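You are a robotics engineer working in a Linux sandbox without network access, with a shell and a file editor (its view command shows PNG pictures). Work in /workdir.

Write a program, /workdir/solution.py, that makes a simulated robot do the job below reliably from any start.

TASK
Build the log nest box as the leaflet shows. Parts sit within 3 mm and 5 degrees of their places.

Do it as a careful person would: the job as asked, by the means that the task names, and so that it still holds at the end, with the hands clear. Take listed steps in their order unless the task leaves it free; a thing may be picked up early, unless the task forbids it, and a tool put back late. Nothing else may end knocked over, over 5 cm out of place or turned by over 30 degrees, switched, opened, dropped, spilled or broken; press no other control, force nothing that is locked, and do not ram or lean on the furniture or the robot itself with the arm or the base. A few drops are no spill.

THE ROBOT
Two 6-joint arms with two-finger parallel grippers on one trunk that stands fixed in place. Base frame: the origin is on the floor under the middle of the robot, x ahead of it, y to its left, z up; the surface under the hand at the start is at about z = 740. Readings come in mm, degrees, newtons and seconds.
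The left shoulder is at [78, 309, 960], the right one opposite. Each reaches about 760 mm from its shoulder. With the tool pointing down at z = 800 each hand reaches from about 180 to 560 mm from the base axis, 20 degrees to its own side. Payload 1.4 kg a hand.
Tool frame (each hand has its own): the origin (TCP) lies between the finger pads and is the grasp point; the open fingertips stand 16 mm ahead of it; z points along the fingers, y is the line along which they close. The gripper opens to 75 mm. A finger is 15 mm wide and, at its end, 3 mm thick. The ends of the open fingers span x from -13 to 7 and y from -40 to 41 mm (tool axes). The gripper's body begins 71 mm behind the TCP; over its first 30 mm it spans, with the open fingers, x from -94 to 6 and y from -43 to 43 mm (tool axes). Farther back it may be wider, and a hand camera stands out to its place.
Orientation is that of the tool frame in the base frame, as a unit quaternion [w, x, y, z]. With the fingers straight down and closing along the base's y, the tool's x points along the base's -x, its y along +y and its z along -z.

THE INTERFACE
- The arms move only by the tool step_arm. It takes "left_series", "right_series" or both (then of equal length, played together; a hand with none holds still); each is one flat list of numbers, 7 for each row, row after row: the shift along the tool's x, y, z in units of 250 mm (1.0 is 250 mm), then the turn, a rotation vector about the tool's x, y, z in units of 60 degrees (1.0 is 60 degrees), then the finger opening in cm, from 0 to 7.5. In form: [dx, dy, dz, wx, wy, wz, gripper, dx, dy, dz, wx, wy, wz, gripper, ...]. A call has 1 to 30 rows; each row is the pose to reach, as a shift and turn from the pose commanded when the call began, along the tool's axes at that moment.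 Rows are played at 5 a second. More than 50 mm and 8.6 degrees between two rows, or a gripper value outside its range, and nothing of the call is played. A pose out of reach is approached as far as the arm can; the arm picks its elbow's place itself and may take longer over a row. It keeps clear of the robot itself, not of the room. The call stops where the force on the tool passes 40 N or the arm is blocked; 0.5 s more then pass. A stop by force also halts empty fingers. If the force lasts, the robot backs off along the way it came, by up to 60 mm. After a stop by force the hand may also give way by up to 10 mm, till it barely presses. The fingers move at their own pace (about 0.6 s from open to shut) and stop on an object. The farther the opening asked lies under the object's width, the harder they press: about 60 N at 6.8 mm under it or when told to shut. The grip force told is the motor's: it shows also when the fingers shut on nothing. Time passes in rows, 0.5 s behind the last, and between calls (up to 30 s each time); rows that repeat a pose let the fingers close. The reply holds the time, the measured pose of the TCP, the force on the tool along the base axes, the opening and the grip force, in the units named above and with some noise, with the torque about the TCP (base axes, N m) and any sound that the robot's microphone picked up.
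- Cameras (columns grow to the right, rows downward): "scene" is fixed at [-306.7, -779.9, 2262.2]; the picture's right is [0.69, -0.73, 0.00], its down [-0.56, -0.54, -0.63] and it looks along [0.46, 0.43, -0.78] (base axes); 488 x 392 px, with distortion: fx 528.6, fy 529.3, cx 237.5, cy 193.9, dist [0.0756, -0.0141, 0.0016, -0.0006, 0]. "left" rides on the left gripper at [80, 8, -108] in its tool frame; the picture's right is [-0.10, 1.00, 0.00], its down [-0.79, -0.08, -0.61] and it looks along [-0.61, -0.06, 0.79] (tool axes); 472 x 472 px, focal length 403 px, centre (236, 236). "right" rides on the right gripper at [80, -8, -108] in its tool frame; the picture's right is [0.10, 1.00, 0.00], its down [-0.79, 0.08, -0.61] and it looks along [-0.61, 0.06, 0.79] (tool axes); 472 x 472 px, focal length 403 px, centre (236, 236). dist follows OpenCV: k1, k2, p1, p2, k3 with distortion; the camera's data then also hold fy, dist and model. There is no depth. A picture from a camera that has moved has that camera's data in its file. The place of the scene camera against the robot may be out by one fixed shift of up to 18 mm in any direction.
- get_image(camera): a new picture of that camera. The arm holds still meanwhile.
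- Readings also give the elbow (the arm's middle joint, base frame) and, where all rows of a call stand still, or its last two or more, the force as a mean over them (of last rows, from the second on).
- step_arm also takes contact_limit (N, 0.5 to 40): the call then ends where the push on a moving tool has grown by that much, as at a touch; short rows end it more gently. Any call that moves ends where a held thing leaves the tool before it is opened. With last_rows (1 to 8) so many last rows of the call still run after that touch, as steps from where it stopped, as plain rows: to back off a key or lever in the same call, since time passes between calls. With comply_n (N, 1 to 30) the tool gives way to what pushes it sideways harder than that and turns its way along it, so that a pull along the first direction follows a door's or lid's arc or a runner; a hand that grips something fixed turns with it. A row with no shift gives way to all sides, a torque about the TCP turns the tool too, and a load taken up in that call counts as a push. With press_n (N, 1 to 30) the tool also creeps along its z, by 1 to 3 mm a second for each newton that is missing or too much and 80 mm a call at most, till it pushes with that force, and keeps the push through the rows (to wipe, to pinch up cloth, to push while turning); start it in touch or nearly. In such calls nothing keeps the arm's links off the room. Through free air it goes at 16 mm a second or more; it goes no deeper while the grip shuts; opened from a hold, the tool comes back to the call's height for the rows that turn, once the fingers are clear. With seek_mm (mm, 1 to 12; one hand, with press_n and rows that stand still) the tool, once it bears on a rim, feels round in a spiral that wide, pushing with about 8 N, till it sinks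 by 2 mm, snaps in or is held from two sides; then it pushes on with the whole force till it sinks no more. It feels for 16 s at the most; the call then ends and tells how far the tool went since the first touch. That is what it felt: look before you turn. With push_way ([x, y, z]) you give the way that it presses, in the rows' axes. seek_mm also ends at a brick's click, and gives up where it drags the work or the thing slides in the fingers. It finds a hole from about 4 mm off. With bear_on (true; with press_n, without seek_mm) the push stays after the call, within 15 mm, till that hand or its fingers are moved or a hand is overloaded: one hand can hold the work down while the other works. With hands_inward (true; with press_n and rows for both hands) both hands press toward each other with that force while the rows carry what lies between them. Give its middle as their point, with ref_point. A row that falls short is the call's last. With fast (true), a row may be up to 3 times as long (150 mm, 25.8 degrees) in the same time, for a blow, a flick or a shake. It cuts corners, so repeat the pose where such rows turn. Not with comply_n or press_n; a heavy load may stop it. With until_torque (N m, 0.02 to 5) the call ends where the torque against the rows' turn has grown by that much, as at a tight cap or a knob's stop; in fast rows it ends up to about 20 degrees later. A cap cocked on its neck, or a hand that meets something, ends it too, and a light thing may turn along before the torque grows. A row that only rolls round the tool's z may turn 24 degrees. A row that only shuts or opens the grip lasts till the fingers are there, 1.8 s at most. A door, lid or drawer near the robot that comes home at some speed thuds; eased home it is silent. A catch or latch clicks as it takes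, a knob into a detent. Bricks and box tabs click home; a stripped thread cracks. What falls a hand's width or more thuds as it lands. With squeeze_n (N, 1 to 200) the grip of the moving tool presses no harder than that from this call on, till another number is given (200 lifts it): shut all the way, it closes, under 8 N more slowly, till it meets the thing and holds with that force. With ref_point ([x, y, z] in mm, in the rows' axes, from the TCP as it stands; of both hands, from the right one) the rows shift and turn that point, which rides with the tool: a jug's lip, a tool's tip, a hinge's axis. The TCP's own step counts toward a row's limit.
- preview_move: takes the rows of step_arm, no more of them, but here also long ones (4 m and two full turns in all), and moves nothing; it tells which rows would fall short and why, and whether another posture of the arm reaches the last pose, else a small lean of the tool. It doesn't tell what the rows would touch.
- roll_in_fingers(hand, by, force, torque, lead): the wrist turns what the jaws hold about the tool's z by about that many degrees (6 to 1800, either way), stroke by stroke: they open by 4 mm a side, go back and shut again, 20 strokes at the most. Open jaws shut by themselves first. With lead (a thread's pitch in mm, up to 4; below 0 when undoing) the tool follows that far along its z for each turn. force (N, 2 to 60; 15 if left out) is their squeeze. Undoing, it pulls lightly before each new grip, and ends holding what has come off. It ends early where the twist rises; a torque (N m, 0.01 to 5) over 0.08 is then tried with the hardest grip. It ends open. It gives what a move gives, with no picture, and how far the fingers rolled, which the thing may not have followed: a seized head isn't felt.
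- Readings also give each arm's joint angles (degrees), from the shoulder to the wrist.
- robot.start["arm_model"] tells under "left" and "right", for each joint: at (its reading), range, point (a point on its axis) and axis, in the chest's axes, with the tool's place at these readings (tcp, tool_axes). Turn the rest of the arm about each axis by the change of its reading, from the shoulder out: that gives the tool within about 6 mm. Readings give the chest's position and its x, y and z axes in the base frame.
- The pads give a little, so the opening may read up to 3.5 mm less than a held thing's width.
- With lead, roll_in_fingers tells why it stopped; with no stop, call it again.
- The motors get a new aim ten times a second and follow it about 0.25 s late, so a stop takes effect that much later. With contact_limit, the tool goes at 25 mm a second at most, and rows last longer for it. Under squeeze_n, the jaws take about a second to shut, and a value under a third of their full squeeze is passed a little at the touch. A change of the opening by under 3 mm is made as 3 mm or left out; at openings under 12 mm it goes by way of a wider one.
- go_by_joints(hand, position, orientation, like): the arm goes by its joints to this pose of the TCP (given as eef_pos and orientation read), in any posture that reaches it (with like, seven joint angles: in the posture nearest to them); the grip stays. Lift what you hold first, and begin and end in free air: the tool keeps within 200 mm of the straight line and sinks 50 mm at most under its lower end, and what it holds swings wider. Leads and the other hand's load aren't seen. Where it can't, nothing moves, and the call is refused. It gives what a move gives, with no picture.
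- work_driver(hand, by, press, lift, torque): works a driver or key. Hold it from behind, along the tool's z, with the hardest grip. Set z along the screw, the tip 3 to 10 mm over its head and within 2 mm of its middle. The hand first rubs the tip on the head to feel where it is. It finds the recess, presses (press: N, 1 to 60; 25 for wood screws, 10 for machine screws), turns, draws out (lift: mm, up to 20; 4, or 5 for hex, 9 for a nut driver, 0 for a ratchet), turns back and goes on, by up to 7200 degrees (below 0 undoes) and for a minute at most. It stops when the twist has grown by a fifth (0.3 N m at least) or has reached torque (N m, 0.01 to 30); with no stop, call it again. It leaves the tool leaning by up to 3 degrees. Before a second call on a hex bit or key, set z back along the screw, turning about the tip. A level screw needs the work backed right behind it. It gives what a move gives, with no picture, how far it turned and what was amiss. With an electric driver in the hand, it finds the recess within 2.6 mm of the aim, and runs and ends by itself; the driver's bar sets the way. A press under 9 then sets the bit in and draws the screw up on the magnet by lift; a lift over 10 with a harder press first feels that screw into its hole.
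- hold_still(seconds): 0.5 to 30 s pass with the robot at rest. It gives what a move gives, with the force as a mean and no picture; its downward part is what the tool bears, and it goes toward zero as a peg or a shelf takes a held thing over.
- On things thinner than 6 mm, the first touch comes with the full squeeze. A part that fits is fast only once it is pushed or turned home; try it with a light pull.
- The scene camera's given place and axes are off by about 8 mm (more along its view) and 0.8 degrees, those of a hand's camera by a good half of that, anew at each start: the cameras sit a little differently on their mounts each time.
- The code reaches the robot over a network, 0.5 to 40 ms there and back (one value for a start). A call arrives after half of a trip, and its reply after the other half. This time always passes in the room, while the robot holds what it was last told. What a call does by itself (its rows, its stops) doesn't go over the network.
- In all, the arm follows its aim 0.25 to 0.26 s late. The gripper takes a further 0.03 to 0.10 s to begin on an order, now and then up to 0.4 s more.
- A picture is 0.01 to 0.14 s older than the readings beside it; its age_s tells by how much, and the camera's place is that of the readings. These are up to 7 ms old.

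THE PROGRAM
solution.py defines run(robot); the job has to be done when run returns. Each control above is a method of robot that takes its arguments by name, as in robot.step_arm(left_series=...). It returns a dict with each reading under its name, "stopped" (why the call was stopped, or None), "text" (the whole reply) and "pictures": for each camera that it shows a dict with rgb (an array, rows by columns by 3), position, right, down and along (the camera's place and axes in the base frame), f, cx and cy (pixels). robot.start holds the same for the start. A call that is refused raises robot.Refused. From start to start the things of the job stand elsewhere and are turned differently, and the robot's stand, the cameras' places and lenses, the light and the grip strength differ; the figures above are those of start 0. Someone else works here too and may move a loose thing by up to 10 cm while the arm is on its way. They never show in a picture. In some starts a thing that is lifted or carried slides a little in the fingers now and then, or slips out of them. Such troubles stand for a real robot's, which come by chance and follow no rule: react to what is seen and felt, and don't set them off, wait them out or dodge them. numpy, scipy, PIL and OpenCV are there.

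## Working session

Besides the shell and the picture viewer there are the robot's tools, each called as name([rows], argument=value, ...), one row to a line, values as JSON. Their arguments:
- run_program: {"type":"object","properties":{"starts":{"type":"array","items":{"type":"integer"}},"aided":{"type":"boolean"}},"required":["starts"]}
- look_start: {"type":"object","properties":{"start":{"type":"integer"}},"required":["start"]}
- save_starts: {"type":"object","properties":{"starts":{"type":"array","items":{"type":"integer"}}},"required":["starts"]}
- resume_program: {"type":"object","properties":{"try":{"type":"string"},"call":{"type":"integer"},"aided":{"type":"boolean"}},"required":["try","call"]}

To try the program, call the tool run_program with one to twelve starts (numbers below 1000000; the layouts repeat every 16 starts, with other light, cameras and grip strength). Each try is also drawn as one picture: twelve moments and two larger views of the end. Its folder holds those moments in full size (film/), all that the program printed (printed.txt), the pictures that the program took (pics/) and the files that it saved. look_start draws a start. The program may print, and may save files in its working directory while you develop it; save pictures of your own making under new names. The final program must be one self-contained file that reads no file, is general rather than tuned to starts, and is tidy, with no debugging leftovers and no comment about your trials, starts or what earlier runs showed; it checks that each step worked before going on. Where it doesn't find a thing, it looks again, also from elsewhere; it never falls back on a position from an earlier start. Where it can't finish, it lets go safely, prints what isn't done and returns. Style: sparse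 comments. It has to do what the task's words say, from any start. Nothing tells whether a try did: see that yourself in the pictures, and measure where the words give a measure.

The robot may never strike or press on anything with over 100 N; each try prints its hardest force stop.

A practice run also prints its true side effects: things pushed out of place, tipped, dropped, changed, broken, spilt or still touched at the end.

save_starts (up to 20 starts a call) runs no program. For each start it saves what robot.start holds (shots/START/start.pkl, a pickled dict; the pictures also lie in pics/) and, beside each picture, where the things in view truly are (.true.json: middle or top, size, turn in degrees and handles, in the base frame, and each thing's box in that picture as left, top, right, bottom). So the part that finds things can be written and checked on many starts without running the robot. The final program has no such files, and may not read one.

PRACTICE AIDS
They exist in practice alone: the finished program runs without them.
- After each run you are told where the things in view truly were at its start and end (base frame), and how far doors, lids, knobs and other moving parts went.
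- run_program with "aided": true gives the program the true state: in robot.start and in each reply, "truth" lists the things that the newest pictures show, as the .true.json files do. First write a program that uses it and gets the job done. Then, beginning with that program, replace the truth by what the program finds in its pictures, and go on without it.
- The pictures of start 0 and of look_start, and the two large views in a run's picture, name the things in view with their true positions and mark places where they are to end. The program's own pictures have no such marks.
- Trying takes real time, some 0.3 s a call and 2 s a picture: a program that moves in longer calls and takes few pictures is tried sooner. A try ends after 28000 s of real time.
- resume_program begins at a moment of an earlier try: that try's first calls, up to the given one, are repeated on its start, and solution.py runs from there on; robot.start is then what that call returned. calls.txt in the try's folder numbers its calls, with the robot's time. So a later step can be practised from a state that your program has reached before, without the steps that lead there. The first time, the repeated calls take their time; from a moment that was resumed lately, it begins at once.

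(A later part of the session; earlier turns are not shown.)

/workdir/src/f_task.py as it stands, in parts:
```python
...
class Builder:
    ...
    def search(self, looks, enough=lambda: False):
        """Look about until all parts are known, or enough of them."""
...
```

```bash
cd /workdir; cat src/f_task.py
```

```text
# ---------------------------------------------------------------- the job

NOTCHES = {"long": LONG_NOTCH, "short": SHORT_NOTCH, "gable": SHORT_NOTCH, "ridge": LONG_NOTCH, "roof": LONG_NOTCH}
IN_HAND = np.diag([2.5, 0.4, 2.5, 1.2, 2.5, 0.7]) ** 2
IN_SEAT = np.diag([0.9, 0.9, 0.4, 1.2, 0.25, 0.6]) ** 2
SLIP = np.diag([5, 0.3, 4, 1, 5, 0.7]) ** 2
TUMBLE = np.diag([4, 4, 6, 6, 3, 2.0]) ** 2
OUTWARD_CREEP = 0.6  # pressing down, the soft arms push a log away from the robot
AIM_SHORT = (1.5, 3, 4.5, 0, 3)  # so each try at a seat is aimed somewhat nearer
ON_SIDE = adjoint(turn("x", 90))
SITE_SURROUND = Shape([(OTHER, box((-125, 125), (-130, 130), (0, 100)))])


class GiveUp(Exception):
    """The job cannot be finished."""


class Builder:
    def __init__(self, robot):
        self.robot, self.world = robot, World()
        self.hands = [Hand(robot, name, self.world) for name in SIDE]
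        self.hands[0].other, self.hands[1].other = self.hands[::-1]
        self.planner, self.seats, self.eyes = Planner(self.world, self.hands), [], []
        self.floor, self.dropped = None, None

    # ---- getting about

    def travel(self, hand, q, grip=None, exact=False):
        if not hand.other.parked and not hand.other.held:
            self.park(hand.other)
        path, pace = self.planner.route(hand, q), 0.8 if hand.held else 1.0
        if exact:
            hand.settle(path, grip, pace)
        else:
            hand.play(path + [q], grip, pace)
        if hand.adrift or np.abs(hand.joints - q).max() > (1.6 if exact else 3):
            note('resync', hand.adrift, hand.joints - q)  #D
            hand.jump(q)
            if exact:
                hand.settle([q])

    def park(self, hand):
        hand.play(self.planner.route(hand, hand.home))
        if hand.adrift or not hand.parked:
            hand.jump(hand.home)

    def recover(self, hand):
        """After a stop the commanded pose is unknown: rise into free air and set it anew."""
        for _ in range(3):
            try:
                hand.play(self.planner.raised(hand, hand.joints, min(hand.pose[2, 3] + 60, 1000)))
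                hand.jump(np.clip(hand.joints, JOINT_MIN + 3, JOINT_MAX - 3))
                return
            except (Stopped, self.robot.Refused):
                continue

    # ---- finding the parts

    def prepare(self):
        for hand in sorted(self.hands, key=lambda h: -h.side * h.reading[1, 3]):
            hand.jump(hand.home)
        for hand in self.hands:
            shots = [(self.robot.start["pictures"][hand.name], self.robot.start[hand.name + "_gripper_width"])]
            self.travel(hand, inverse(hand.side, polar(hand.side, -15, 280, 1000)))
            shots.append((hand.snap(), hand.opening))
            hand.camera.calibrate([(View(picture, hand.camera, opening), opening) for picture, opening in shots])
            hand.look(shots[1][0])
            for bearing, radius, pitch in ((-42, 350, 3), (-15, 395, 8), (10, 300, 0)):
                self.travel(hand, inverse(hand.side, polar(hand.side, bearing, radius, 990, pitch)), 0)
                hand.look()

    def lookouts(self, hand):
        """Many safe poses to look from, as joints and as poses: off the railing, the leaflet, the parts and a busy hand."""
        world = self.world
        bearing, radius, height, *angles = RNG.uniform((-70, 150, 880, -115, -35, -45), (55, 660, 1040, 115, 35, 35), (14000, 6)).T
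        bearing *= hand.side
        angles[0] += bearing
        places = np.c_[radius * np.cos(bearing * RAD), radius * np.sin(bearing * RAD), height] + axis_of(hand.side) * [1, 1, 0]
        tools = poses_of(Rotation.from_euler("ZXY", np.transpose(angles), degrees=True), places) @ DOWN
        q = inverse(hand.side, tools)
        fine = (joint_room(q) > 3) & (places[:, 0] > 190) & (places[:, 1] * hand.side > -110) & clear_of_trunk(hand.side, tools)
        q, tools = q[fine][:1500], (hand.pose @ inv(hand.reading) @ tools[fine])[:1500]
        corners = swept(tools, HAND_CORNERS)
        widest = (corners[..., 1] * hand.side).max(1) * hand.side
        safe = (np.abs(widest) < 530) | (world.inland[world.cell_of(np.c_[np.full(len(widest), 450), widest])] > 10)
        safe &= world.clear_of_leaflet(corners, 30) & (corners[..., 2].min(1) > TABLE + 115)
        for part in world.parts:
            top = apply(part.pose, part.shape.corners)[:, 2].max()
            safe &= ((norm(corners[..., :2] - part.middle[:2]) > 170) | (corners[..., 2] > top + 35)).all(1)
        if hand.other.held:
            inmost = (apply(hand.other.pose, HAND_CORNERS)[:, 1] * hand.side).max()
            safe &= (corners[..., 1] * hand.side).min(1) > inmost + 55
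        return q[safe], tools[safe]

    def look_at(self, targets, cells=(), hands=None):
        """Take the view that shows most of some (part, worth) targets, best from the side, and of points on the table.

        Gives the hand that looked, if any, and the share of each target that was in view.
        """
        best = (0.03, None, None, None, np.zeros(len(targets)))
        for hand in hands or self.hands:
            qs, tools = self.lookouts(hand)
            if not len(qs):
                continue
            eyes, view = tools @ hand.camera.mount, hand.view
            backs, ease = np.linalg.inv(eyes), 1 / (1 + np.abs(qs - hand.joints).max(1) / 200 + 0.3 * hand.parked)
            hidden = {grip: grow(hand.camera.hidden(view, grip), 10) for grip in (0, 75)}
            for eye in self.eyes[-5:]:
                ease *= np.clip(norm(eyes[:, :3, 3] - eye) / 120, 0.4, 1)

            def shown(points, grip):
                points = swept(backs, points)
                uv = view.pixels(points)
                inside = (np.abs(uv - view.middle) < 215).all(-1) & (points[..., 2] > 100) & (points[..., 2] < 450)
                return inside & ~view.lookup(hidden[grip], uv)

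            for grip in hidden:
                score, shares = 0.02 * shown(np.reshape(cells, (-1, 3)), grip).sum(1), np.zeros((len(targets), len(qs)))
                for k, (part, worth) in enumerate(targets):
                    shares[k] = shown(apply(part.pose, part.shape.skin[::9] * [1.15, 1, 1]), grip).mean(1)
                    towards = eyes[:, :3, 3] - part.middle
                    side_on = np.minimum(np.abs(towards @ part.pose[:3, 1]) / norm(towards), 0.5 if part.parent is None else 1)
                    score = score + shares[k] ** 8 * worth * (0.3 + side_on) * np.minimum(330 / norm(towards), 1.3)
                i = (score * ease).argmax()
                if score[i] * ease[i] > best[0]:
                    best = (score[i] * ease[i], hand, qs[i], grip, shares[:, i])
        _, hand, q, grip, shares = best
        if hand:
            self.travel(hand, q, grip)
            hand.look()
            self.eyes.append(hand.view.eye[:3, 3])
        return hand, shares

    def search(self, looks, enough=lambda: False):
        """Look about until all parts are known, or enough of them."""
        world = self.world
        for _ in range(looks):
            if not world.missing() or enough():
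                return
            leads = world.open_leads(3.5)
            unseen = (world.searched < 1) & grow(world.inland > 0, 3) & (world.leaflet < 20) & ~world.footprints(self.planner.obstacles())
            cells = world.cells[::3, ::3][unseen[::3, ::3]]
            note('search', world.missing(), len(leads), 'leads', len(cells), 'cells')  #D
            if not self.inspect(leads, np.c_[cells, np.full(len(cells), TABLE)]):
                world.searched[:], world.leads, world.upset = 0, [], True

    def inspect(self, leads, cells, least=0):
        """Look at some leads and points of the table, and count the look for each lead in view."""
        tried = [p.tries for p in leads]
        hand, shares = self.look_at([(p, (1.5 + p.likely) / (1 + p.tries)) for p in leads], cells)
        for lead, tries, share in zip(leads, tried, shares):
            for p in self.world.leads:
                p.tries = tries + max(share ** 3, least) if norm(p.middle - lead.middle) < 30 else p.tries
        return hand

    def is_holed(self, gable):
        for _ in range(4):
            if gable.hole[1] < 0.6 and gable.hole[0] < 0.1 and gable in self.world.loose():
                self.look_at([(gable, 1)])
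        note('hole', gable.middle, gable.hole)  #D
        return gable.hole[0] > 0.15 * gable.hole[1]

    # ---- taking and setting down

    def approach(self, plan):
        """Bring the open fingers round a part; False if it is no longer there."""
        hand, part = plan.hand, plan.part
        built, back = isinstance(part.parent, Part), BACK_OFF[part.kind]

        def away():
            return shift(z=back) @ part.pose @ plan.tool if built else part.pose @ plan.tool @ shift(z=-back)

        planned = part.pose
        part.shunned.append((hand, plan.tool))
        for _ in range(3):
            q = hand.solve(away())
            if joint_room(q) < -3:
                return False
            self.travel(hand, q, plan.opening, exact=True)
            hand.look()
            if part not in self.world.parts or norm(part.pose[:3, 3] - planned[:3, 3]) > 15:
                part.shunned = []
                return False
            miss = to_twist(inv(hand.pose) @ away())
            note('approach', part.kind, 'miss', miss, 'seen', part.seen, 'q %.2f %.2f' % (part.quality, hand.view.quality))  #D
            if hand.view.quality > 0.5 and norm(miss[:3]) < 5 and norm(miss[3:]) < 2.5:
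                break
        if norm(miss[:2]) > 12:
            return False
        others = self.planner.obstacles(part) + [(p.shape, p.pose) for p in self.world.open_leads(3.5)]
        way = swept(between(away(), part.pose @ plan.tool, 18), hand_points(plan.opening))
        if part.parent is None and clearance(way, others) < -self.planner.daring:
            note('! in the way', clearance(way, others))  #D
            self.search(3)
            return False
        hand.glide(part.pose @ plan.tool, 9)
        miss = to_twist(inv(hand.pose) @ part.pose @ plan.tool)
        note('at grasp', miss)  #D
        if norm(miss[:3]) > (6 if plan.tilt else 3) and not hand.adrift:
            if plan.tilt:
                hand.glide(part.pose @ plan.tool)
            else:
                hand.play(hand.dither(hand.solve(part.pose @ plan.tool, hand.joints), 1.7, 5))
            miss = to_twist(inv(hand.pose) @ part.pose @ plan.tool)
            note('at grasp', miss)  #D
        if norm(miss[:3]) > (10 if plan.tilt else 7):
            hand.glide(away())
            return False
        return True

    def pinch(self, plan, force=200):
        hand = plan.hand
        if abs(plan.tilt) > 10:  # bearing down and shutting by steps, the lower finger stays at the part's foot
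            if plan.part.kind not in ("gable", "roof"):
                hand.glide(shift(z=-0.45 * abs(plan.tilt)) @ hand.pose, 6)
            for opening in np.arange(plan.opening - 5, plan.width, -5):
                hand.fingers(opening)
        hand.fingers(0, squeeze_n=force)
        note('pinch width', hand.opening, 'tilt', plan.tilt, 'pitch %.0f' % (np.arcsin(abs(plan.tool[0, 2])) / RAD))  #D
        return abs(hand.opening - plan.width + 0.5) < 2.5 or (plan.tilt != 0 and -6 < hand.opening - plan.width < 12)

    def let_go(self, hand, opening, rise, along_fingers=False):
        hand.fingers(opening)
        hand.held = None
        hand.glide(hand.pose @ shift(z=-rise) if along_fingers else shift(z=rise) @ hand.pose, 14)

    def pick(self, plan):
        hand, part, world = plan.hand, plan.part, self.world
        part.tries += 1
        if not self.approach(plan):
            return False
        built = isinstance(part.parent, Part)
        if not self.pinch(plan):
            world.loosen(part, flat_spread(part.local, 6, 4))
            self.let_go(hand, plan.opening, BACK_OFF[part.kind], not built)
            hand.look()
            return False
        if part.seat:
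            part.seat.part, part.seat = None, None
        self.grasped(plan)
        hand.glide(shift(z=HOVER[part.kind]) @ hand.pose if built else shift(z=10) @ hand.pose @ shift(z=-38), 14)
        before = part.local  #D
        hand.look()
        note('in hand', to_twist(inv(before) @ part.local), 'seen', part.seen, 'q %.2f' % part.quality, 'w', hand.opening)  #D
        return self.still_holds(hand)

    def grasped(self, plan):
        """Note that a part is in the hand, centred and turned flat between the pads."""
        hand, part = plan.hand, plan.part
        m, width, across = inv(hand.pose) @ part.pose, part.grasps.width, 2 if part.roll == 90 else 1
        middle = apply(inv(m), np.array([0, 0, 8.0]))
        middle[across] = part.shape.centre[across]
        middle, axis = apply(m, middle), np.cross(m[:3, across], [0, np.sign(m[1, across]), 0])
        angle = np.arcsin(norm(axis)) / RAD
        left = np.clip((hand.opening - width + 0.3) / 0.27, 0, angle) if hand.opening > width + 1 else 0
        square = from_twist(np.r_[0, 0, 0, axis / (norm(axis) + 1e-9) * (angle - left)])
        axes = ON_SIDE if part.roll == 90 else np.eye(6)
        spread = IN_HAND + np.diag([0, 0, 0, plan.tilt / 4, 0, 0]) ** 2
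        self.world.put(part, hand, shift(*middle * [1, 0, 1]) @ square @ shift(*-middle) @ m, axes @ spread @ axes.T, axes @ SLIP @ axes.T)
        hand.held, part.shunned, part.handy, self.planner.daring = part, [], False, 0

    def still_holds(self, hand):
        if hand.held and hand.opening < 9:
            note('DROPPED', hand.held.kind, hand.held.middle)  #D
            self.world.lose(hand.held)
            self.dropped, hand.held = (hand.held, hand.held.pose), None
        return hand.held is not None

    def carry(self, hand, goal):
        """Bring the held part to a pose and look; False if it was lost on the way."""
        q = hand.solve(goal @ inv(hand.held.local))
        if joint_room(q) < -3:
            return False
        self.travel(hand, q, exact=True)
        if self.still_holds(hand):
            self.world.loosen(hand.held, np.diag([0.7, 0.05, 0.7, 0.1, 0.7, 0.1]) ** 2)
            hand.look()
        return self.still_holds(hand)

    def set_down(self, hand, wish=None, keep_out=()):
        """Put the held part on a free place of the table, if possible as wished."""
        part, world = hand.held, self.world
        for _ in range(3):
            place, lean = self.planner.place_for(hand, wish, keep_out)
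            if place is None or not self.carry(hand, shift(z=30) @ place @ lean):
                return False
            if self.planner.room_round(part, [place])[0] > 5:
                break
            note('! place taken')  #D
        hand.glide(shift(z=-1.5) @ place @ lean @ inv(part.local), 7)
        at = part.laid(part.pose)
        world.put(part, None, at, flat_spread(at, 3, 2))
        self.let_go(hand, min(part.grasps.width + 18, 75), BACK_OFF[part.kind], True)
        hand.look()
< truncated lines 295-511 >
... (b[0] - a[0]) / RAD
            local = local @ shift(*middle[:2]) @ turn("z", np.clip(max(follow, 0) * skew, -1, 1))
        return shift(x=min(follow, 0) * OUTWARD_CREEP) @ self.floor.pose @ local

    def misfit(self, part, goal):
        """How far the part's two notches are from their places, along the goal's axes."""
        notches = box((-NOTCHES[part.kind], NOTCHES[part.kind]), (0,), (5,))
        return apply(inv(goal) @ part.pose, notches) - notches

    def off_seat(self, part, seat):
        """The part's offset from its seat as a share of what is allowed."""
        goal = self.floor.pose @ seat.local
        goal = goal if goal[:3, 0] @ part.pose[:3, 0] > 0 else goal @ HALF_TURN
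        roll = np.arctan2(*(inv(goal) @ part.pose)[2, 1:3]) / RAD
        note('sits?', seat.name, self.misfit(part, goal).ravel(), 'roll %.1f q %.2f' % (roll, part.quality), part.seen)  #D
        return max((np.abs(self.misfit(part, goal)) / [2.2 if part.kind == "roof" else 2.8, 2.8, 3.2]).max(), abs(roll) / 5)

    def descend(self, hand, joints_for, top, wiggle, short):
        """Lower the held part. The wrist circles, so that the notches find each other; last, their play is used to plumb the wall."""
        circling = np.linspace(top - 8.5, 2.5, top - 4 if wiggle else 5)
        circling = np.linspace(top - 8.5, 2.5, len(circling) * globals().get('SLOW', 1))  #D
        steps = [(h, 0.7, short) for h in (top - 3, top - 6, *circling)]
        if wiggle:
            steps += [(2, -1, 0.6 * short), (1.5, -2.5, 0.3 * short), *((h, -2.5) for h in (1, 1, 0, -1.5)), (-3, -2), (-3, -1)]
        else:
            steps += [(h, 0.6) for h in (1, -5, -7, -7)]
        path = np.array(hand.leading([joints_for(*step) for step in steps], 0.02))
        radius = np.r_[0, 0, np.linspace(0.5, 1, len(circling)), 0.45, 0.2] * wiggle
        phase = np.arange(len(radius)) * 72 * RAD
        path[:len(radius), 3:5] += np.c_[np.cos(phase) / 240, np.sin(phase) / 166] * radius[:, None] / RAD
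        hand.play(path)

    def shaken(self, seat, share=1.0):
        """Work at a seat moves the layers just under it within their play, and may move the floor."""
        self.world.loosen(self.floor, flat_spread(self.floor.local, 0.5 * share, 0.25 * share))
        for k, other in enumerate(self.seats):
            if other.part:
                size = share * 0.6 ** max(self.seats.index(seat) // 2 - k // 2, 1)
                self.world.loosen(other.part, flat_spread(other.part.local, 1.1 * size, 0.5 * size))

    def seat_part(self, plan, seat):
        hand, part, world, floor = plan.hand, plan.part, self.world, self.floor
        flip = np.eye(4) if plan.goal[:3, 0] @ self.target(seat)[:3, 0] > 0 else HALF_TURN
        roof, top, watcher = part.kind == "roof", HOVER[part.kind] - 17, None
        inward = (axis_of(hand.side) - plan.goal[:3, 3])[:2]

        def goal(follow=0.7, short=0):
            return shift(*inward * short / norm(inward)) @ self.target(seat, follow) @ flip

        def joints_for(height, *aim):
            return hand.solve(shift(z=height) @ goal(*aim) @ inv(part.local), hand.joints)

        def misfit_seen(*aim):
            for camera in filter(None, (hand, watcher)):
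                camera.look()
            return self.misfit(part, goal(*aim))

        def report(tag):  #D
            note(tag, self.misfit(part, goal()).ravel(), 'roll %.1f' % to_twist(inv(goal()) @ part.pose)[3], 'q %.2f/%.2f' % (hand.view.quality, part.quality), part.seen, watcher and 'W %.2f' % watcher.view.quality)  #D

        if not self.carry(hand, shift(z=HOVER[part.kind]) @ goal()):
            return False
        report('hover')  #D
        'TRIAL' in globals() and TRIAL(self, hand, seat, part, goal, joints_for, top)  #D
        for attempt, short in enumerate([0] * 5 if roof else AIM_SHORT):
            if not watcher and (roof or attempt >= 2):
                watcher = self.look_at([(part, 1), (self.seats[7].part or floor, 0.5)], hands=[hand.other])[0]
            for _ in range(4):
                if joint_room(joints_for(top)) < -3:
                    return False
                hand.settle([joints_for(top, 0.7, short)])
                miss = misfit_seen(0.7, short) - [0, 0, top]
                if not self.still_holds(hand) or part.quality < 0.35:
                    return False
                report('above')  #D
                if (np.abs(miss) < [2 if roof else 2.5, 2.5, 5]).all():
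                    break
            self.descend(hand, joints_for, top, 0 if roof else 4.5 + attempt / 2, short)
            report('felt')  #D
            self.shaken(seat)
            world.loosen(part, np.diag([0.2, 0.05, 0.2, 0.1, 0.3, 0.1]) ** 2)
            miss = misfit_seen()
            report('down')  #D
            home = miss[:, 2].max() < 3 and np.abs(miss[:, 0]).max() < (1.6 if roof else 4)
            if not self.still_holds(hand):
                return False
            if home or attempt == 4 and seat.misses > 1:
                break
            hand.glide(shift(z=top + 20 * (attempt == 4)) @ goal() @ inv(part.local), 7)
        else:
            seat.misses += 1
            return False
        if home and not roof:
            world.put(part, floor, inv(floor.pose) @ goal(1), IN_SEAT, TUMBLE)
        else:
            world.put(part, floor, inv(floor.pose) @ part.pose, TUMBLE / 9, TUMBLE)
        seat.part, part.seat, seat.misses = part, seat, seat.misses + 1
        self.let_go(hand, plan.width + 13, 50)
        self.shaken(seat, 0.5)
        misfit_seen()
        report('released')  #D
        return self.confirm(seat, doubt=not home)

    def confirm(self, seat, doubt):
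        """Make sure that a part sits in its seat, in doubt from more sides; else strike it off."""
        part, world = seat.part, self.world
        part.play = TUMBLE
        for looks in range(4):
            clear = part.seen > 30 and part.quality > 0.5
            if not doubt and clear and self.off_seat(part, seat) < (0.8 if looks == 0 else 1):
                part.play = None
                return True
            if looks == 3 or (looks == 2 and clear):
                break
            doubt = False
            world.loosen(part, IN_SEAT)
            self.look_at([(part, 1)])
        note('! not seated', seat.name, clear)  #D
        self.strike_off(seat)
        if part.quality < 0.35:
            world.lose(part)
        return False

    def strike_off(self, seat):
        """A seat counts as empty, and so do those that rest on it."""
        if seat.part:
            seat.part.seat, seat.part = None, None
        for other in self.seats:
            if seat in other.below and other.part:
                self.strike_off(other)

    def candidates(self, seat):
        parts = [p for p in self.world.loose(seat.kind) if seat.holed is None or self.is_holed(p) == seat.holed]
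        return [p for p in parts if p in self.world.parts]

    def above(self, seat, part=None):
        """What a hand must keep clear of at a seat: not the parts right under its fingers."""
        under = [s.part for s in self.seats if s.part and norm(s.local[:2, 3] - seat.local[:2, 3]) < 5]
        return self.planner.obstacles(part, self.floor, *under)

    def work_on(self, seat):
        """One step toward filling a seat: seat a part, or move one so that it can be done."""
        world, planner, site = self.world, self.planner, self.floor.pose
        surround, goal = [(SITE_SURROUND, site)], self.target(seat)
        strays = [p for p in world.parts if p.propped and (p.tries < 3 or norm(p.middle - site[:3, 3]) < 200)]
        parts = [p for p in strays if len(strays) == 1 and p.parent and p.kind == seat.kind and seat.attempts % 3]
        if strays and not parts:
            top = max(strays, key=lambda p: p.middle[2])
            if self.clear_away(top, self.wish_for(top, site), surround) is not None or seat.attempts < 6:
                return
        if not parts:
            self.search(15, lambda: self.candidates(seat))
            parts = self.candidates(seat)
        if not parts:
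            return self.uncover(surround) if seat.attempts > 2 else None
        parts.sort(key=lambda p: norm(p.middle - site[:3, 3]) + 70 * p.tries)
        for part in world.loose():
            if part.roll and (part.tries < 2 or part in parts and all(p.roll for p in parts)):
                part.tries += 0.5
                if self.stand_up(part, site, surround) is not None:
                    return
        plans = [None if p.roll else planner.transfer(p, goal, self.above(seat, p)) for p in parts]
        if plans[0] is None and any(plans) and norm(parts[0].middle - site[:3, 3]) < 250 and parts[0].tries < 2:
            if self.relocate(parts[0], self.wish_for(parts[0], site, seat), surround) is not None:
                return
        if any(plans):
            plan = min(filter(None, plans), key=lambda p: p.cost + norm(p.part.middle - site[:3, 3]) / 70 + p.part.tries)
            note('---', seat.name, 'plans', sum(map(bool, plans)), (plan.hand.name, plan.part.middle, round(plan.cost, 1)))  #D
            return self.pick(plan) and self.seat_part(plan, seat)
        note('---', seat.name, 'plans 0')  #D
        wanted = sorted(parts, key=lambda p: p.middle[0] + 50 * p.tries)
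        if any(planner.seating_grasps(hand, seat.kind, goal, self.above(seat, parts[0]), 6).any() for hand in self.hands):
            for part in wanted:
                if self.fetch(part, self.wish_for(part, site, seat), surround) is not None:
                    return
            spot = wanted[0].middle
        else:
            spot = goal[:3, 3]
        for part in sorted(world.loose(), key=lambda p: norm(p.middle - spot)):
            part.shunned = []
            if part is not self.floor and norm(part.middle - spot) < 260 and self.relocate(part, None, surround + [(SITE_SURROUND, shift(*spot[:2], TABLE))]) is not None:
                return
        planner.daring = min(planner.daring + 2, 8)

    def clear_away(self, part, wish, keep_out):
        """Lay a propped part on the table, and find out anew which way up it is."""
        self.look_at([(part, 1)])
        if part in self.world.parts and part.quality > 0.35:
            done = self.relocate(part, wish, keep_out)
            self.planner.daring = min(self.planner.daring + 2 * (done is None), 8)
            if not done:
                part.tries += done is None
                return done
        if part in self.world.parts:
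            self.world.lose(part)
        self.search(5, lambda: part.kind not in self.world.missing())
        return True

    def uncover(self, keep_out):
        """Move the part that lies nearest to something that cannot be made out, which it may hide or prop up."""
        pairs = [(p.shape.distance(apply(inv(p.pose) @ lead.pose, lead.shape.skin)).min(), k)
                 for k, p in enumerate(self.world.loose()) for lead in self.world.leads if p is not self.floor]
        if pairs and min(pairs)[0] < 40:
            part = self.world.loose()[min(pairs)[1]]
            self.relocate(part, self.wish_for(part, self.floor.pose), keep_out + [(SITE_SURROUND, shift(*part.middle[:2], TABLE))])

    def look_ahead(self):
        """Move a late part that the walls would shut off, while it can still be reached."""
        site = self.floor.pose
        for part in self.world.loose("ridge") + self.world.loose("gable"):
            if not part.handy and not part.roll and part.tries < 3 and norm(part.middle - site[:3, 3]) < 330 and part in self.world.parts:
                if not self.wish_for(part, site, alone=True).holds(part.pose):
                    if self.relocate(part, self.wish_for(part, site), [(SITE_SURROUND, site)]) is None:
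                        continue
                part.handy = part.tries == 0

    def build(self):
        self.prepare()
        checkpoint(self)  #D
        self.carry_on()

    def carry_on(self):
        for _ in range(150):
            checkpoint(self)  #D
            if self.floor not in self.world.parts:
                self.set_up_site()
                continue
            seat = next((s for s in self.seats if s.part is None), None)
            if seat is None:
                return
            seat.attempts += 1
            if seat.attempts > 12:
                raise GiveUp(f"the {seat.name} could not be seated")
            if seat.attempts == 1:
                self.guarded(self.look_ahead)
            elif seat.misses > seat.checks:
                seat.checks = seat.misses + 1
                if not all(self.guarded(self.confirm, s, True) for s in seat.below):
                    continue
            self.empty_hands()
            self.guarded(self.work_on, seat)
            self.empty_hands()
            if self.dropped:
                self.guarded(self.find_dropped, seat)
            if self.seats[-1].part:
                self.guarded(self.confirm, self.seats[-1], True)

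    def find_dropped(self, seat):
        """A part that fell over its seat may lie in it; else it is sought on and round the walls, then on the table."""
        (part, at), self.dropped, goal = self.dropped, None, self.target(seat)
        if part.kind == seat.kind and not seat.part and norm((at - goal)[:2, 3]) < 15 and not part.roll:
            goal = goal if goal[:3, 0] @ at[:3, 0] > 0 else goal @ HALF_TURN
            self.world.put(part, self.floor, inv(self.floor.pose) @ goal, TUMBLE / 4, TUMBLE)
            seat.part, part.seat = part, seat
            self.confirm(seat, True)
        for _ in range(4 if norm((at - self.floor.pose)[:2, 3]) < 200 else 0):
            if part.kind in self.world.missing():
                top = [s.part for s in self.seats if s.part][-2:]
                self.look_at([(p, 1) for p in [self.floor, *top, *self.world.open_leads(3.5)]])
        self.search(10, lambda: part.kind not in self.world.missing())

    def withdraw(self):
        """Let go of anything held, as low as can be done, and take the hands away."""
        for hand in self.hands:
            if hand.held and not self.guarded(self.set_down, hand) and hand.held:
                lowest = apply(hand.held.pose, hand.held.shape.corners)[:, 2].min()
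                self.guarded(lambda: hand.play(hand.line(shift(z=TABLE - lowest) @ hand.pose), contact_limit=10))
                self.guarded(self.let_go, hand, 60, 50)
        for hand in self.hands:
            for _ in range(2):
                if not hand.parked:
                    self.guarded(self.park, hand)


def run(robot):
    builder = Builder(robot)
    try:
        builder.build()
    except Exception as reason:
        note('GiveUp:', reason, '' if isinstance(reason, GiveUp) else _tb.format_exc())  #D
        print(f"Stopped: {reason}.")
    builder.withdraw()
    left = [seat.name for seat in builder.seats or make_seats(1) if seat.part is None]
    print("Not done: " + ", ".join(left) + "." if left else "The nest box is built.")
```

```bash
cd /workdir; sed -n 292,515p src/f_task.py
```

```text
        world.put(part, None, at, flat_spread(at, 3, 2))
        self.let_go(hand, min(part.grasps.width + 18, 75), BACK_OFF[part.kind], True)
        hand.look()
        note('set down', part.kind, part in world.parts, part.middle, 'q %.2f' % part.quality, 'wish', wish is not None)  #D
        part.tries = 0
        return part in world.parts

    def relocate(self, part, wish, keep_out):
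        """Move a part to a free place on the table, with the hand that can best meet the wish."""
        lifts = part.grasps.lifts
        plans = [p for hand in self.hands for p in itertools.islice(self.planner.takes(hand, part, allowed=lifts), 0, 9, 3)]
        options = []
        for aim in (wish, None) if plans else ():
            places = self.planner.parking(part, [(p.hand, p.carrying) for p in plans], aim, keep_out)
            options = options or [(plan.cost + place[0], k) for k, (plan, place) in enumerate(zip(plans, places)) if place]
        note('relocate', part.kind, part.middle, options and (plans[min(options)[1]].hand.name, plans[min(options)[1]].tilt, round(min(options)[0], 1)))  #D
        if not options:
            return None
        plan = plans[min(options)[1]]
        return self.pick(plan) and self.set_down(plan.hand, wish, keep_out)

    def fetch(self, part, wish, keep_out):
        """Relocate a part, or else draw it nearer. Like these, it gives None if there is no way."""
        done = self.relocate(part, wish, keep_out)
        if done is None and part.parent is None:
            part.shunned = part.shunned[-2:]
            return self.draw_near(part)
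        return done

    def stand_up(self, part, site, keep_out):
        """Roll a fallen part back by a quarter turn: one hand lifts it and passes it to the other."""
        planner = self.planner
        grasps = {hand: planner.giving_grasps(hand, part) for hand in self.hands}
        plans = [next(planner.takes(hand, part, allowed=grasps[hand]), None) for hand in self.hands]
        note('stand up', part.kind, part.roll, part.middle, [g.sum() for g in grasps.values()], [p and round(p.cost, 1) for p in plans])  #D
        if not any(plans):
            return self.fetch(part, Wish(planner, part, grasps, planner.obstacles(part)), keep_out)
        plan = min(filter(None, plans), key=lambda p: p.cost)
        return self.pick(plan) and self.hand_over(plan.hand) and self.set_down(plan.hand.other, self.wish_for(part, site), keep_out)

    def hand_over(self, giver):
        part, taker = giver.held, giver.other
        meetings = (self.planner.meeting(giver, part, inv(part.local), margin) for margin in (9, 7.5, 6))
        plan, twin = next(filter(None, meetings), (None, None))
        note('hand over', plan and (plan.goal[:3, 3], heading(plan.goal), plan.tool[:3, 3], twin[2, 2]))  #D
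        if not plan or not self.carry(giver, plan.goal):
            return False
        if not self.approach(plan):
            return False
        if not self.pinch(plan):
            self.let_go(taker, plan.opening, BACK_OFF[part.kind], True)
            return False
        opening, part.roll, part.local = min(part.grasps.width + 14, 75), part.roll - 90, part.local @ twin
        self.grasped(plan)
        self.let_go(giver, opening, BACK_OFF[part.kind], True)
        taker.look()
        note('handed', part.local[:3, 3], 'q %.2f' % part.quality, 'w', taker.opening)  #D
        return self.still_holds(taker)

    def slide(self, plan):
        """Pinch, hook or press on a part and draw it over the table to the plan's goal."""
        hand, part, world, hooked = plan.hand, plan.part, self.world, plan.opening == 0
        if not self.approach(plan):
            return False
        if hooked or self.pinch(plan, 14 if plan.tilt else 200):
            hold = inv(part.pose) @ shift(z=-plan.sink if hooked else 1.5) @ hand.pose
            path = [hand.solve(m @ hold) for m in [part.pose] * 2 * int(hooked) + between(part.pose, plan.goal, 14)]
            hand.play(hand.leading(list(itertools.takewhile(lambda q: joint_room(q) > -3, path))))
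            at = part.laid(hand.pose @ inv(hold))
            world.put(part, None, at, flat_spread(at, 7 + 5 * hooked, 5 + 2 * hooked))
            part.shunned = []
            if hooked and len(ROLLS[part.kind]) > 1:  # it may have rolled over
                world.lose(part)
        self.let_go(hand, plan.opening, BACK_OFF[part.kind], not hooked)
        hand.look()
        note('slid', part.kind, part in self.world.parts, part.middle, heading(part.pose), 'goal', plan.goal[:2, 3], heading(plan.goal), plan.tilt)  #D
        return True

    def slide_plan(self, part, goal):
        plans, grasps, bodies = [], part.grasps, self.planner.obstacles(part)
        pull, across = (goal - part.pose)[:3, 3], np.cross([0, 0, 1], part.pose[:3, 0])
        fitting = (grasps.sink != HOOK_SINK) | (np.sign((part.pose @ grasps.tool)[:, :3, 2] @ across) * (pull @ across) < -0.9 * norm(pull))
        for hand in self.hands:
            for plan in self.planner.takes(hand, part, allowed=fitting & self.planner.reaches(hand, goal @ grasps.tool, 5)):
                way = [m @ plan.tool for m in between(part.pose, goal, 30)]
                if min(joint_room(hand.solve(m)) for m in way) > 2 and clearance(swept(way, hand_points(plan.opening)), bodies) > 6:
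                    plan.goal = goal
                    plans.append(plan)
                    break
        return min(plans, key=lambda p: p.cost, default=None)

    def draw_near(self, part):
        """Slide a part that is too far off to be lifted toward the nearer arm."""
        inward = min(((axis_of(side) - part.middle) * [1, 1, 0] for side in SIDE.values()), key=norm)
        for distance, swerve in itertools.product((190, 140, 90, 45), (0, 20, -20, 45, -45)):
            goal = shift(*apply(turn("z", swerve), inward) * distance / norm(inward)) @ part.pose
            if (norm(inward) - distance > (370 if part.kind in ("roof", "gable") else 430) and not self.in_the_way(part, goal, 12, 40) and
                    self.world.inland[self.world.cell_of(apply(goal, part.shape.corners))].min() > 25):
                plan = self.slide_plan(part, goal)
                if plan:
                    return self.slide(plan)

    # ---- the building site

    def seats_for(self, site):
        """The entrance faces the robot."""
        return make_seats(1 if site[:2, 1] @ [-1, 0.1] > 0 else -1)

    def strain(self, site):
        """How awkward the hardest seats are to reach with the floor at a pose."""
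        total = 0
        for seat in self.seats_for(site)[-8:]:
            grasps, hand = GRASPS[seat.kind, 0], self.hands[seat.kind in ("short", "roof")]
            tools = site @ seat.local @ grasps.tool[grasps.level]
            for room in (14, 28):
                fine = self.planner.reaches(hand, tools, room) & self.planner.reaches(hand, shift(z=45) @ tools, room - 4)
                total += grasps.cost[grasps.level][fine].min(initial=30 if room < 20 else 2)
        return total

    def in_the_way(self, part, goal, margin, end_margin):
        way = between(part.pose, goal, 25)
        return [p for p in self.world.loose() + self.world.open_leads(5.5) if p is not part and (
            clearance(apply(p.pose, p.shape.skin), [(part.shape, m) for m in way]) < margin or
            clearance(apply(p.pose, p.shape.skin), [(part.shape, goal)]) < end_margin)]

    def choose_site(self, floor):
        yaw, sites = heading(floor.pose), [floor.pose]
        sites += [on_table(x, y, yaw - wrap(yaw, 90)) for x in range(340, 480, 15) for y in range(-60, 61, 20)]
        costs = []
        for site in sites:
            inside = self.world.inland[self.world.cell_of(apply(site, floor.shape.corners))].min()
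            costs.append(0.5 * self.strain(site) + max(0, 28 - inside) + (site is not sites[0]) * 0.7 + abs(site[0, 3] - 405) / 40 +
                         sum(0.5 + 6 * (p.kind == "roof") for p in self.in_the_way(floor, site, 8, 22)) +
                         sum(p.kind == "roof" for p in self.in_the_way(floor, site, 0, 60)))
        note('site', sites[int(np.argmin(costs))][:2, 3], min(costs), 'now', costs[0], floor.middle)  #D
        return sites[int(np.argmin(costs))]

    def wish_for(self, part, site, seat=None, alone=False):
        """That a hand can take a part straight to its seat, once the seats before that are filled."""
        if part.roll:
            return None
        seats = self.seats or self.seats_for(site)
        seat = seat or [s for s in seats if s.kind == part.kind][-2:][int(part.kind == "gable" and part.hole[0] > 0.15 * part.hole[1])]
        built = [(SHAPES[s.kind], site @ s.local) for s in seats[:seats.index(seat)]]
        at_seat = [body for body, s in zip(built, seats) if norm(s.local[:2, 3] - seat.local[:2, 3]) > 5]
        loose = [(p.shape, p.pose) for p in self.world.loose() if p is not part and p.kind != "floor" and not alone]
        grasps = {hand: self.planner.seating_grasps(hand, part.kind, site @ seat.local, at_seat, 8) for hand in self.hands}
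        return Wish(self.planner, part, grasps, [(SHAPES["floor"], site), *built, *loose])

    def set_up_site(self):
        """Bring the floor to where both arms can build on it, clearing its way first."""
        floor, self.seats = None, []
        for attempt in range(30):
            self.empty_hands()
            self.guarded(self.search, 16 if attempt == 0 else 2)
            self.guarded(self.search, 40, lambda: self.world.loose("floor"))
            if not self.world.loose("floor"):
                raise GiveUp("the floor was not found")
            if floor not in self.world.parts or attempt == 9:
                floor = self.floor = self.world.loose("floor")[0]
                site = self.choose_site(floor)
            miss = to_twist(inv(site) @ floor.pose)
            if norm(miss[:3]) < 15 and abs(miss[5]) < 6:
                break
            way = [(floor.shape, m) for m in between(floor.pose, site, 30)] + [(SITE_SURROUND, site)]
            blockers = sorted(self.in_the_way(floor, site, 8, 22), key=lambda p: (p.tries, p.middle[0]))
            plan = None if blockers else self.slide_plan(floor, site)
            if blockers and blockers[0] in self.world.leads:
                self.guarded(self.inspect, blockers[:1], (), 1)
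            elif blockers:
                blockers[0].tries += 1
                if self.guarded(self.relocate, blockers[0], self.wish_for(blockers[0], site), way) is None:
                    self.planner.daring = np.clip(2 * blockers[0].tries - 2, self.planner.daring, 8)
            elif plan:
                self.guarded(self.slide, plan)
            else:
                halfway = between(floor.pose, site, 35)
                plan = next(filter(None, (self.slide_plan(floor, m) for m in halfway[-2::-1])), None)
                if plan is None:
                    raise GiveUp("the floor is out of reach")
                self.guarded(self.slide, plan)
        self.seats = self.seats_for(floor.pose)

    def guarded(self, action, *arguments):
        """Run one action; after a stop, get back to a safe state."""
        try:
            return action(*arguments)
        except (Stopped, self.robot.Refused, ValueError) as reason:
            note('STOPPED', reason, _tb.format_exc() if isinstance(reason, ValueError) else '')  #D
            for hand in self.hands:
                if not self.still_holds(hand):
                    hand.grip = min(hand.opening + 14, 75) if hand.grip == 0 else hand.grip
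                if hand.adrift:
                    self.recover(hand)
            return False

    def empty_hands(self):
        for hand in self.hands:
            for _ in range(3):
                if hand.held:
                    self.guarded(self.set_down, hand, None, [(SITE_SURROUND, p.pose) for p in self.world.loose("floor")])
            if hand.held:
                raise GiveUp("a part could not be set down")

    # ---- seating a part

    def target(self, seat, follow=0.7):
        """The seat's pose on the floor, moved by a share of the way to where its supports really are."""
        if self.floor not in self.world.parts:
            raise Stopped("the floor has been moved")
        local = seat.local
        if len(seat.below) == 2 and all(s.part for s in seat.below):
            notch = []
            for s in seat.below:
                crossing = apply(inv(s.local), local[:3, 3]) * [1, 0, 0] + [0, 0, 21]
                if s.part.local[:3, 0] @ s.local[:3, 0] < 0:
                    crossing[0] *= -1
                notch.append(apply(inv(local) @ s.part.local, crossing))
            a, b = sorted(notch, key=lambda n: n[0])
            middle, skew = np.clip((a + b) / 2 * follow, -3.5, 3.5), (b[1] - a[1]) / (b[0] - a[0]) / RAD
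            local = local @ shift(*middle[:2]) @ turn("z", np.clip(max(follow, 0) * skew, -1, 1))
        return shift(x=min(follow, 0) * OUTWARD_CREEP) @ self.floor.pose @ local

    def misfit(self, part, goal):
```

```bash
cd /workdir; cat /tmp/inj2.py; cat > /tmp/trial.py <<'E'
import re,glob,collections,numpy as np
T=collections.defaultdict(lambda:[0,0])
rows=[]
for f in glob.glob('runs/021_start*/notes.txt'):
    for l in open(f):
        m=re.search(r'TRIAL (\w+) (-?\d+) (\d) above \[(.*?)\] felt \[(.*?)\]',l)
        if m:
            a=np.array(m[4].split(),float); fe=np.array(m[5].split(),float)
            ok=max(fe[2],fe[5])<3
            rows.append((m[1],int(m[2]),int(m[3]),ok,f))
def tab(key):
    T=collections.defaultdict(lambda:[0,0])
    for r in rows:
        T[key(r)][0]+=r[3];T[key(r)][1]+=1
    for k in sorted(T): print(k,T[k],'%.2f'%(T[k][0]/T[k][1]))
    print()
tab(lambda r:r[1]);tab(lambda r:r[2]);tab(lambda r:(r[0],r[1]));tab(lambda r:(r[2],r[1]));tab(lambda r:(r[0],r[2]))
E
python3 /tmp/trial.py
```

```text
# extra seating trials, far logs pushed away, gables toppled
_S=int(_os.getcwd().split('start')[-1]);_R=np.random.default_rng(_S);_DONE=set()
def TRIAL(self,hand,seat,part,goal,joints_for,top):
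    global SLOW
    if seat.name in _DONE or part.kind=='roof': return
    _DONE.add(seat.name)
    for k in range({'gable':8,'ridge':5}.get(part.kind,2 if _S%16 in (0,4,7,11,15) else 3)):
        short=_R.choice([-2,0,2,4,6]);SLOW=int(_R.choice([1,2]))
        if joint_room(joints_for(top,0.7,short))<-3: break
        hand.settle([joints_for(top,0.7,short)])
        if k%3==0:
            hand.look()
            if not self.still_holds(hand): break
            if np.abs((self.misfit(part,goal(0.7,short))-[0,0,top])[:,:2]).max()>2.5: hand.settle([joints_for(top,0.7,short)])
        above=self.misfit(part,goal(0.7,short))-[0,0,top]
        self.descend(hand,joints_for,top,4.5,short)
        note('TRIAL',part.kind,short,SLOW,'above',above.ravel(),'felt',self.misfit(part,goal()).ravel())
        self.shaken(seat,0.5);self.world.loosen(part,np.diag([0.2,0.05,0.2,0.1,0.3,0.1])**2)
        hand.glide(shift(z=top)@goal()@inv(part.local),7)
    SLOW=1
_pinch=Builder.pinch
def _inj_pinch(self,plan,force=200):
    hand,part=plan.hand,plan.part
    if part.parent is None and not part.roll:
        key=(part.kind,int(part.middle[1]>180))
        if abs(plan.tilt)>=28 and part.middle[0]>650 and key not in _DONE and (part.kind=='long' or _S%16==7):
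            _DONE.add(key);note('INJECT push',part.kind,part.middle);at=hand.pose
            hand.glide(at@shift(z=-30));hand.fingers(0)
            out=np.cross([0,0,1],part.pose[:3,0]);out*=np.sign(out@at[:3,2])
            hand.glide(shift(*out[:2]*8,6)@at,7)
            return False
        if part.kind=='gable' and plan.tilt==0 and 'topple' not in _DONE and _S%16 not in (0,4,7,11,15) and self.seats and self.seats[13].part:
            _DONE.add('topple');note('INJECT topple',part.middle)
            out=part.pose[:3,1]*_R.choice([-1,1])
            hand.glide(shift(z=20)@hand.pose,7,75);hand.glide(shift(*out[:2]*58,0)@hand.pose,12);hand.glide(shift(z=30)@hand.pose,12)
            return False
    return _pinch(self,plan,force)
Builder.pinch=_inj_pinch
-2 [np.int64(74), 123] 0.60
0 [np.int64(101), 115] 0.88
2 [np.int64(111), 124] 0.90
4 [np.int64(87), 119] 0.73
6 [np.int64(61), 102] 0.60

1 [np.int64(224), 296] 0.76
2 [np.int64(210), 287] 0.73

('gable', -2) [np.int64(12), 31] 0.39
('gable', 0) [np.int64(20), 25] 0.80
('gable', 2) [np.int64(34), 39] 0.87
('gable', 4) [np.int64(16), 26] 0.62
('gable', 6) [np.int64(9), 23] 0.39
('long', -2) [np.int64(33), 47] 0.70
('long', 0) [np.int64(36), 40] 0.90
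('long', 2) [np.int64(41), 44] 0.93
('long', 4) [np.int64(42), 49] 0.86
('long', 6) [np.int64(27), 42] 0.64
('ridge', -2) [np.int64(4), 7] 0.57
('ridge', 0) [np.int64(11), 12] 0.92
('ridge', 2) [np.int64(8), 10] 0.80
('ridge', 4) [np.int64(6), 8] 0.75
('ridge', 6) [np.int64(2), 8] 0.25
('short', -2) [np.int64(25), 38] 0.66
('short', 0) [np.int64(34), 38] 0.89
('short', 2) [np.int64(28), 31] 0.90
('short', 4) [np.int64(23), 36] 0.64
('short', 6) [np.int64(23), 29] 0.79

(1, -2) [np.int64(31), 54] 0.57
(1, 0) [np.int64(58), 68] 0.85
(1, 2) [np.int64(60), 66] 0.91
(1, 4) [np.int64(40), 55] 0.73
(1, 6) [np.int64(35), 53] 0.66
(2, -2) [np.int64(43), 69] 0.62
(2, 0) [np.int64(43), 47] 0.91
(2, 2) [np.int64(51), 58] 0.88
(2, 4) [np.int64(47), 64] 0.73
(2, 6) [np.int64(26), 49] 0.53

('gable', 1) [np.int64(50), 78] 0.64
('gable', 2) [np.int64(41), 66] 0.62
('long', 1) [np.int64(91), 110] 0.83
('long', 2) [np.int64(88), 112] 0.79
('ridge', 1) [np.int64(20), 28] 0.71
('ridge', 2) [np.int64(11), 17] 0.65
('short', 1) [np.int64(63), 80] 0.79
('short', 2) [np.int64(70), 92] 0.76
```

```bash
cd /workdir; for s in 119 127 112 116 132 123; do echo == $s; grep -n "INJECT\|slid\|stand up\|relocate\|hand over\|handed\|GiveUp\|STOPPED\|DROPPED\|^.* ! " runs/021_start$s/notes.txt | cut -c1-200 | head -45; done
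```

```text
== 119
20:54 relocate long [341.9 188.8 754. ] ('left', 0, 1.3)
28:70 relocate long [487.6 163.  754. ] ('left', 0, 1.6)
31:77 relocate ridge [489.2 -65.3 748.8] ('right', 0, 2.2)
56:144 relocate long [390.2 -51.4 754. ] ('left', 0, 2.4)
90:244 slid floor True [448.3 -47.7 755. ] 88.86261690350973 goal [445. -40.] 89.99999999999999 0
117:278 relocate long [639.6 143.4 754. ] ('left', 15, 10.0)
121:282 relocate long [697.3 106.6 753.9] ('left', 28, 15.4)
124:285 INJECT push long [697.2 106.6 753.9]
227:481 relocate gable [744.6 103.7 772.1] ('left', 40, 20.8)
229:484 ! in the way -7.23715048346628
249:524 relocate gable [745.  103.4 772.1] ('left', 46, 21.0)
252:528 INJECT push gable [744.8 103.5 772.1]
300:630 stand up gable 90 [778.7 108.  749. ] [32, 30] [None, None]
301:630 relocate gable [778.7 108.  749. ] []
304:638 slid gable False [744.1 176.2 749. ] 96.58814863794748 goal [701.8 181.3] 98.17281878260505 52
306:638 stand up long 90 [457.8 288.  749. ] [36, 36] [0.1, None]
323:672 relocate gable [760.5 135.6 749. ] []
373:769 GiveUp: the long log 3 could not be seated 
== 127
6:25 relocate long [355.5  63.5 754. ] ('right', 0, 2.3)
13:39 relocate ridge [407.8  91.  748.8] ('right', 0, 2.7)
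21:53 relocate short [450.5 -77.6 754. ] ('right', 0, 2.5)
31:75 slid floor True [424.7  46.1 755. ] -89.03196926913371 goal [415.  40.] -90.0 0
150:265 relocate long [612.6 329.3 754. ] ('left', 8, 7.3)
158:279 stand up long 90 [446.5 240.8 749. ] [36, 36] [0.1, None]
160:281 ! in the way -6.351749901832591
163:283 stand up long 90 [446.8 240.3 749. ] [36, 36] [0.7, None]
168:289 hand over (array([304.2,  22.7, 979.2]), 132.28145133954138, array([-42. ,  -0. ,   6.7]), -1.0)
172:298 handed [-35.3  -0.1  31. ] q 0.85 w 17.2
176:305 stand up long 90 [489.4 328.8 749. ] [36, 36] [0.1, None]
181:312 hand over (array([ 459. , -110.9,  887.3]), -134.62502707972033, array([42. ,  0. ,  6.8]), -1.0)
185:322 handed [-27.8   0.2  40.4] q 0.89 w 17.2
256:429 relocate long [718.3 324.  754. ] ('left', 34, 15.5)
259:433 INJECT push long [718.1 324.2 754. ]
262:439 relocate long [720.1 114.6 753.7] ('left', 40, 17.6)
265:442 INJECT push long [720.1 114.6 753.7]
268:450 stand up long 90 [698.6 323.1 749. ] [36, 36] [None, None]
269:450 relocate long [698.6 323.1 749. ] []
272:457 slid long False [508.3 315.1 749. ] 95.17075548185692 goal [494.8 314.9] 95.34043352899023 34
276:461 stand up long 90 [692.5 322.4 749. ] [36, 36] [None, None]
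277:461 relocate long [692.5 322.4 749. ] []
280:468 slid long False [510.2 314.4 749. ] 100.06474019730719 goal [488.8 313.2] 100.10747850396848 34
282:468 stand up long 90 [696.  115.1 749. ] [36, 36] [None, None]
283:468 relocate long [696.  115.1 749. ] []
286:475 slid long False [629.8 237.  749. ] 86.44581070839801 goal [614.6 238.6] 86.6817755693169 46
289:477 stand up long 90 [532.7 315.1 749. ] [36, 36] [0.1, None]
295:484 hand over (array([470.1, -90.5, 925.1]), -127.56491903390895, array([42. ,  0. ,  6.8]), -1.0)
299:494 handed [-27.5   0.1  39.4] q 0.78 w 17.2
302:501 stand up long 90 [694.1 119.9 749. ] [36, 36] [None, None]
303:501 relocate long [694.1 119.9 749. ] []
306:509 slid long False [602.8 284.8 749. ] 87.31938338769672 goal [587.6 286.4] 87.62169205694093 46
325:541 stand up long 90 [691.1 126.  749. ] [36, 36] [None, None]
326:541 relocate long [691.1 126.  749. ] []
329:548 slid long False [597.6 290.9 749. ] -92.04487541438222 goal [611.3 290.7] -91.93176445774131 46
332:550 stand up long 90 [688.1 132.3 749. ] [36, 36] [None, None]
333:550 relocate long [688.1 132.3 749. ] []
337:559 slid long False [593.4 295.1 749. ] 88.31426870216718 goal [578.9 297.1] 88.60201352989556 46
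340:561 stand up long 90 [686.7 135.7 749. ] [36, 36] [None, None]
341:561 relocate long [686.7 135.7 749. ] []
344:568 slid long False [589.7 298.1 749. ] 88.53341973393407 goal [576.8 300.1] 88.7217454372962 46
348:572 stand up long 90 [684.4 141.2 749. ] [36, 36] [None, None]
349:572 relocate long [684.4 141.2 749. ] []
352:579 slid long False [586.6 303.6 749. ] 89.28668889925228 goal [573.3 304.8] 89.13392516245078 46
355:581 stand up long 90 [682.2 144.8 749. ] [36, 36] [None, None]
== 112
6:24 relocate long [363.5  30.1 754. ] ('left', 0, 2.1)
12:36 relocate ridge [437.7  49.8 748.8] ('right', 0, 2.4)
22:59 slid floor True [451.7  26.5 755. ] -89.12651621565973 goal [445.  20.] -90.0 0
272:474 ! not seated long log 5 True
274:476 relocate short [513.6  28.1 839.7] ('left', 0, 1.3)
306:521 relocate long [453.  -34.4 823.3] ('left', 0, 1.8)
313:532 relocate long [448.9 -28.2 823.3] ('left', 0, 2.0)
319:543 relocate long [451.1 -26.3 825.2] ('right', 0, 2.2)
325:552 relocate long [450.4 -26.3 824.2] ('right', 0, 2.2)
333:563 relocate long [450.8 -28.9 828.5] ('left', 0, 2.6)
341:574 relocate long [452.1 -27.8 827.5] ('right', 0, 2.6)
348:584 relocate long [452.3 -31.3 823. ] ('right', 0, 2.6)
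353:591 GiveUp: the long log 5 could not be seated 
== 116
4:19 relocate long [378.4 -32.  754. ] ('right', 0, 2.1)
10:31 relocate ridge [448.2  27.1 748.8] ('left', 0, 2.0)
20:53 slid floor True [452.5  42.3 755. ] -89.97311252676073 goal [445.  40.] -90.0 0
174:308 relocate long [629.5 253.1 754. ] ('left', 15, 9.0)
229:402 relocate long [716.8  61.  753.9] ('left', 40, 18.4)
233:408 INJECT push long [717.   61.1 753.9]
236:414 relocate long [726.6 264.6 754.1] ('left', 22, 13.0)
243:430 relocate long [651.1  94.  754. ] ('left', 15, 10.9)
347:625 relocate roof [ 682.4 -264.   782.4] []
351:634 slid roof False [ 497.8 -275.2  782.4] 108.18516982940355 goal [ 492.8 -274.9] 108.27316405546793 28
== 132
9:30 relocate long [379.4 -32.1 754. ] ('right', 0, 2.1)
15:43 relocate ridge [448.7  27.3 748.8] ('left', 0, 2.0)
26:66 slid floor True [458.   42.3 755. ] 89.98383267891008 goal [445.  40.] 90.0 0
167:295 relocate long [629.3 253.1 754. ] ('left', 15, 9.0)
218:383 relocate long [716.9  61.  753.8] ('left', 40, 18.3)
222:388 INJECT push long [716.8  61.1 753.8]
225:394 relocate long [726.5 265.1 754.1] ('left', 22, 13.0)
234:411 stand up long 90 [692.7  68.  749. ] [35, 36] [None, None]
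235:411 relocate long [692.7  68.  749. ] []
238:418 slid long False [635.  194.8 749. ] 88.46600304580518 goal [619.9 195.4] 88.25086548714057 46
255:443 stand up long 90 [681.1 100.1 749. ] [36, 36] [None, None]
256:443 relocate long [681.1 100.1 749. ] []
259:450 slid long False [618.7 224.7 749. ] 93.36888155239002 goal [603.3 223.9] 93.17533827068536 46
266:462 stand up long 90 [682.1  99.1 749. ] [36, 36] [None, None]
267:462 relocate long [682.1  99.1 749. ] []
270:469 slid long False [619.5 224.  749. ] 92.46275010424871 goal [604.3 223.3] 92.03583546857001 46
273:471 stand up long 90 [680.2  98.6 749. ] [36, 36] [None, None]
274:471 relocate long [680.2  98.6 749. ] []
277:478 slid long False [594.4 267.1 749. ] 89.78908313035008 goal [579.9 268. ] 89.62997614841647 46
280:480 stand up long 90 [664.6 142.1 749. ] [36, 36] [None, None]
281:480 relocate long [664.6 142.1 749. ] []
284:487 slid long False [596.7 263.4 749. ] 93.3257083421465 goal [579.8 262.2] 93.05498013436531 46
287:489 stand up long 90 [638.8 192.4 749. ] [36, 36] [None, None]
288:489 relocate long [638.8 192.4 749. ] ('left', 15, 9.1)
296:504 stand up long 90 [484.5 314.9 749. ] [36, 36] [0.1, None]
301:510 hand over (array([292.2,  39.5, 973.6]), 45.356355978355495, array([-42. ,   0. ,  21.2]), 1.0)
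305:519 handed [-27.8   0.   37.1] q 0.79 w 17.1
389:682 relocate roof [ 682.4 -263.9  782.4] []
392:690 slid roof True [ 517.9 -275.8  782.4] -67.13981489612715 goal [ 492.7 -274.9] -71.65415696412272 28
== 123
9:30 relocate long [311.7  58.8 754. ] ('right', 0, 1.6)
15:43 relocate ridge [391.8  68.7 748.8] ('left', 0, 2.7)
16:46 relocate ridge [412.9  74.3 748.8] ('right', 0, 2.7)
17:49 relocate ridge [411.4  98.2 748.8] ('left', 0, 2.7)
28:71 slid floor True [412.3  43.3 755. ] -89.07778568165813 goal [400.  40.] -90.0 0
215:370 relocate long [624.6 276.1 754. ] ('left', 8, 6.4)
237:405 relocate long [691.4 239.7 753.9] ('left', 28, 13.3)
241:410 INJECT push long [691.1 239.6 753.9]
244:416 relocate long [686.5 241.2 753.9] ('left', -28, 13.3)
253:435 stand up long 90 [445.3 281.9 749. ] [36, 36] [0.1, None]
258:441 hand over (array([ 331.7, -114. ,  903.7]), -150.667840427338, array([42. ,  0. ,  6.8]), -1.0)
262:451 handed [-28.1   0.1  38.4] q 0.81 w 17.1
```

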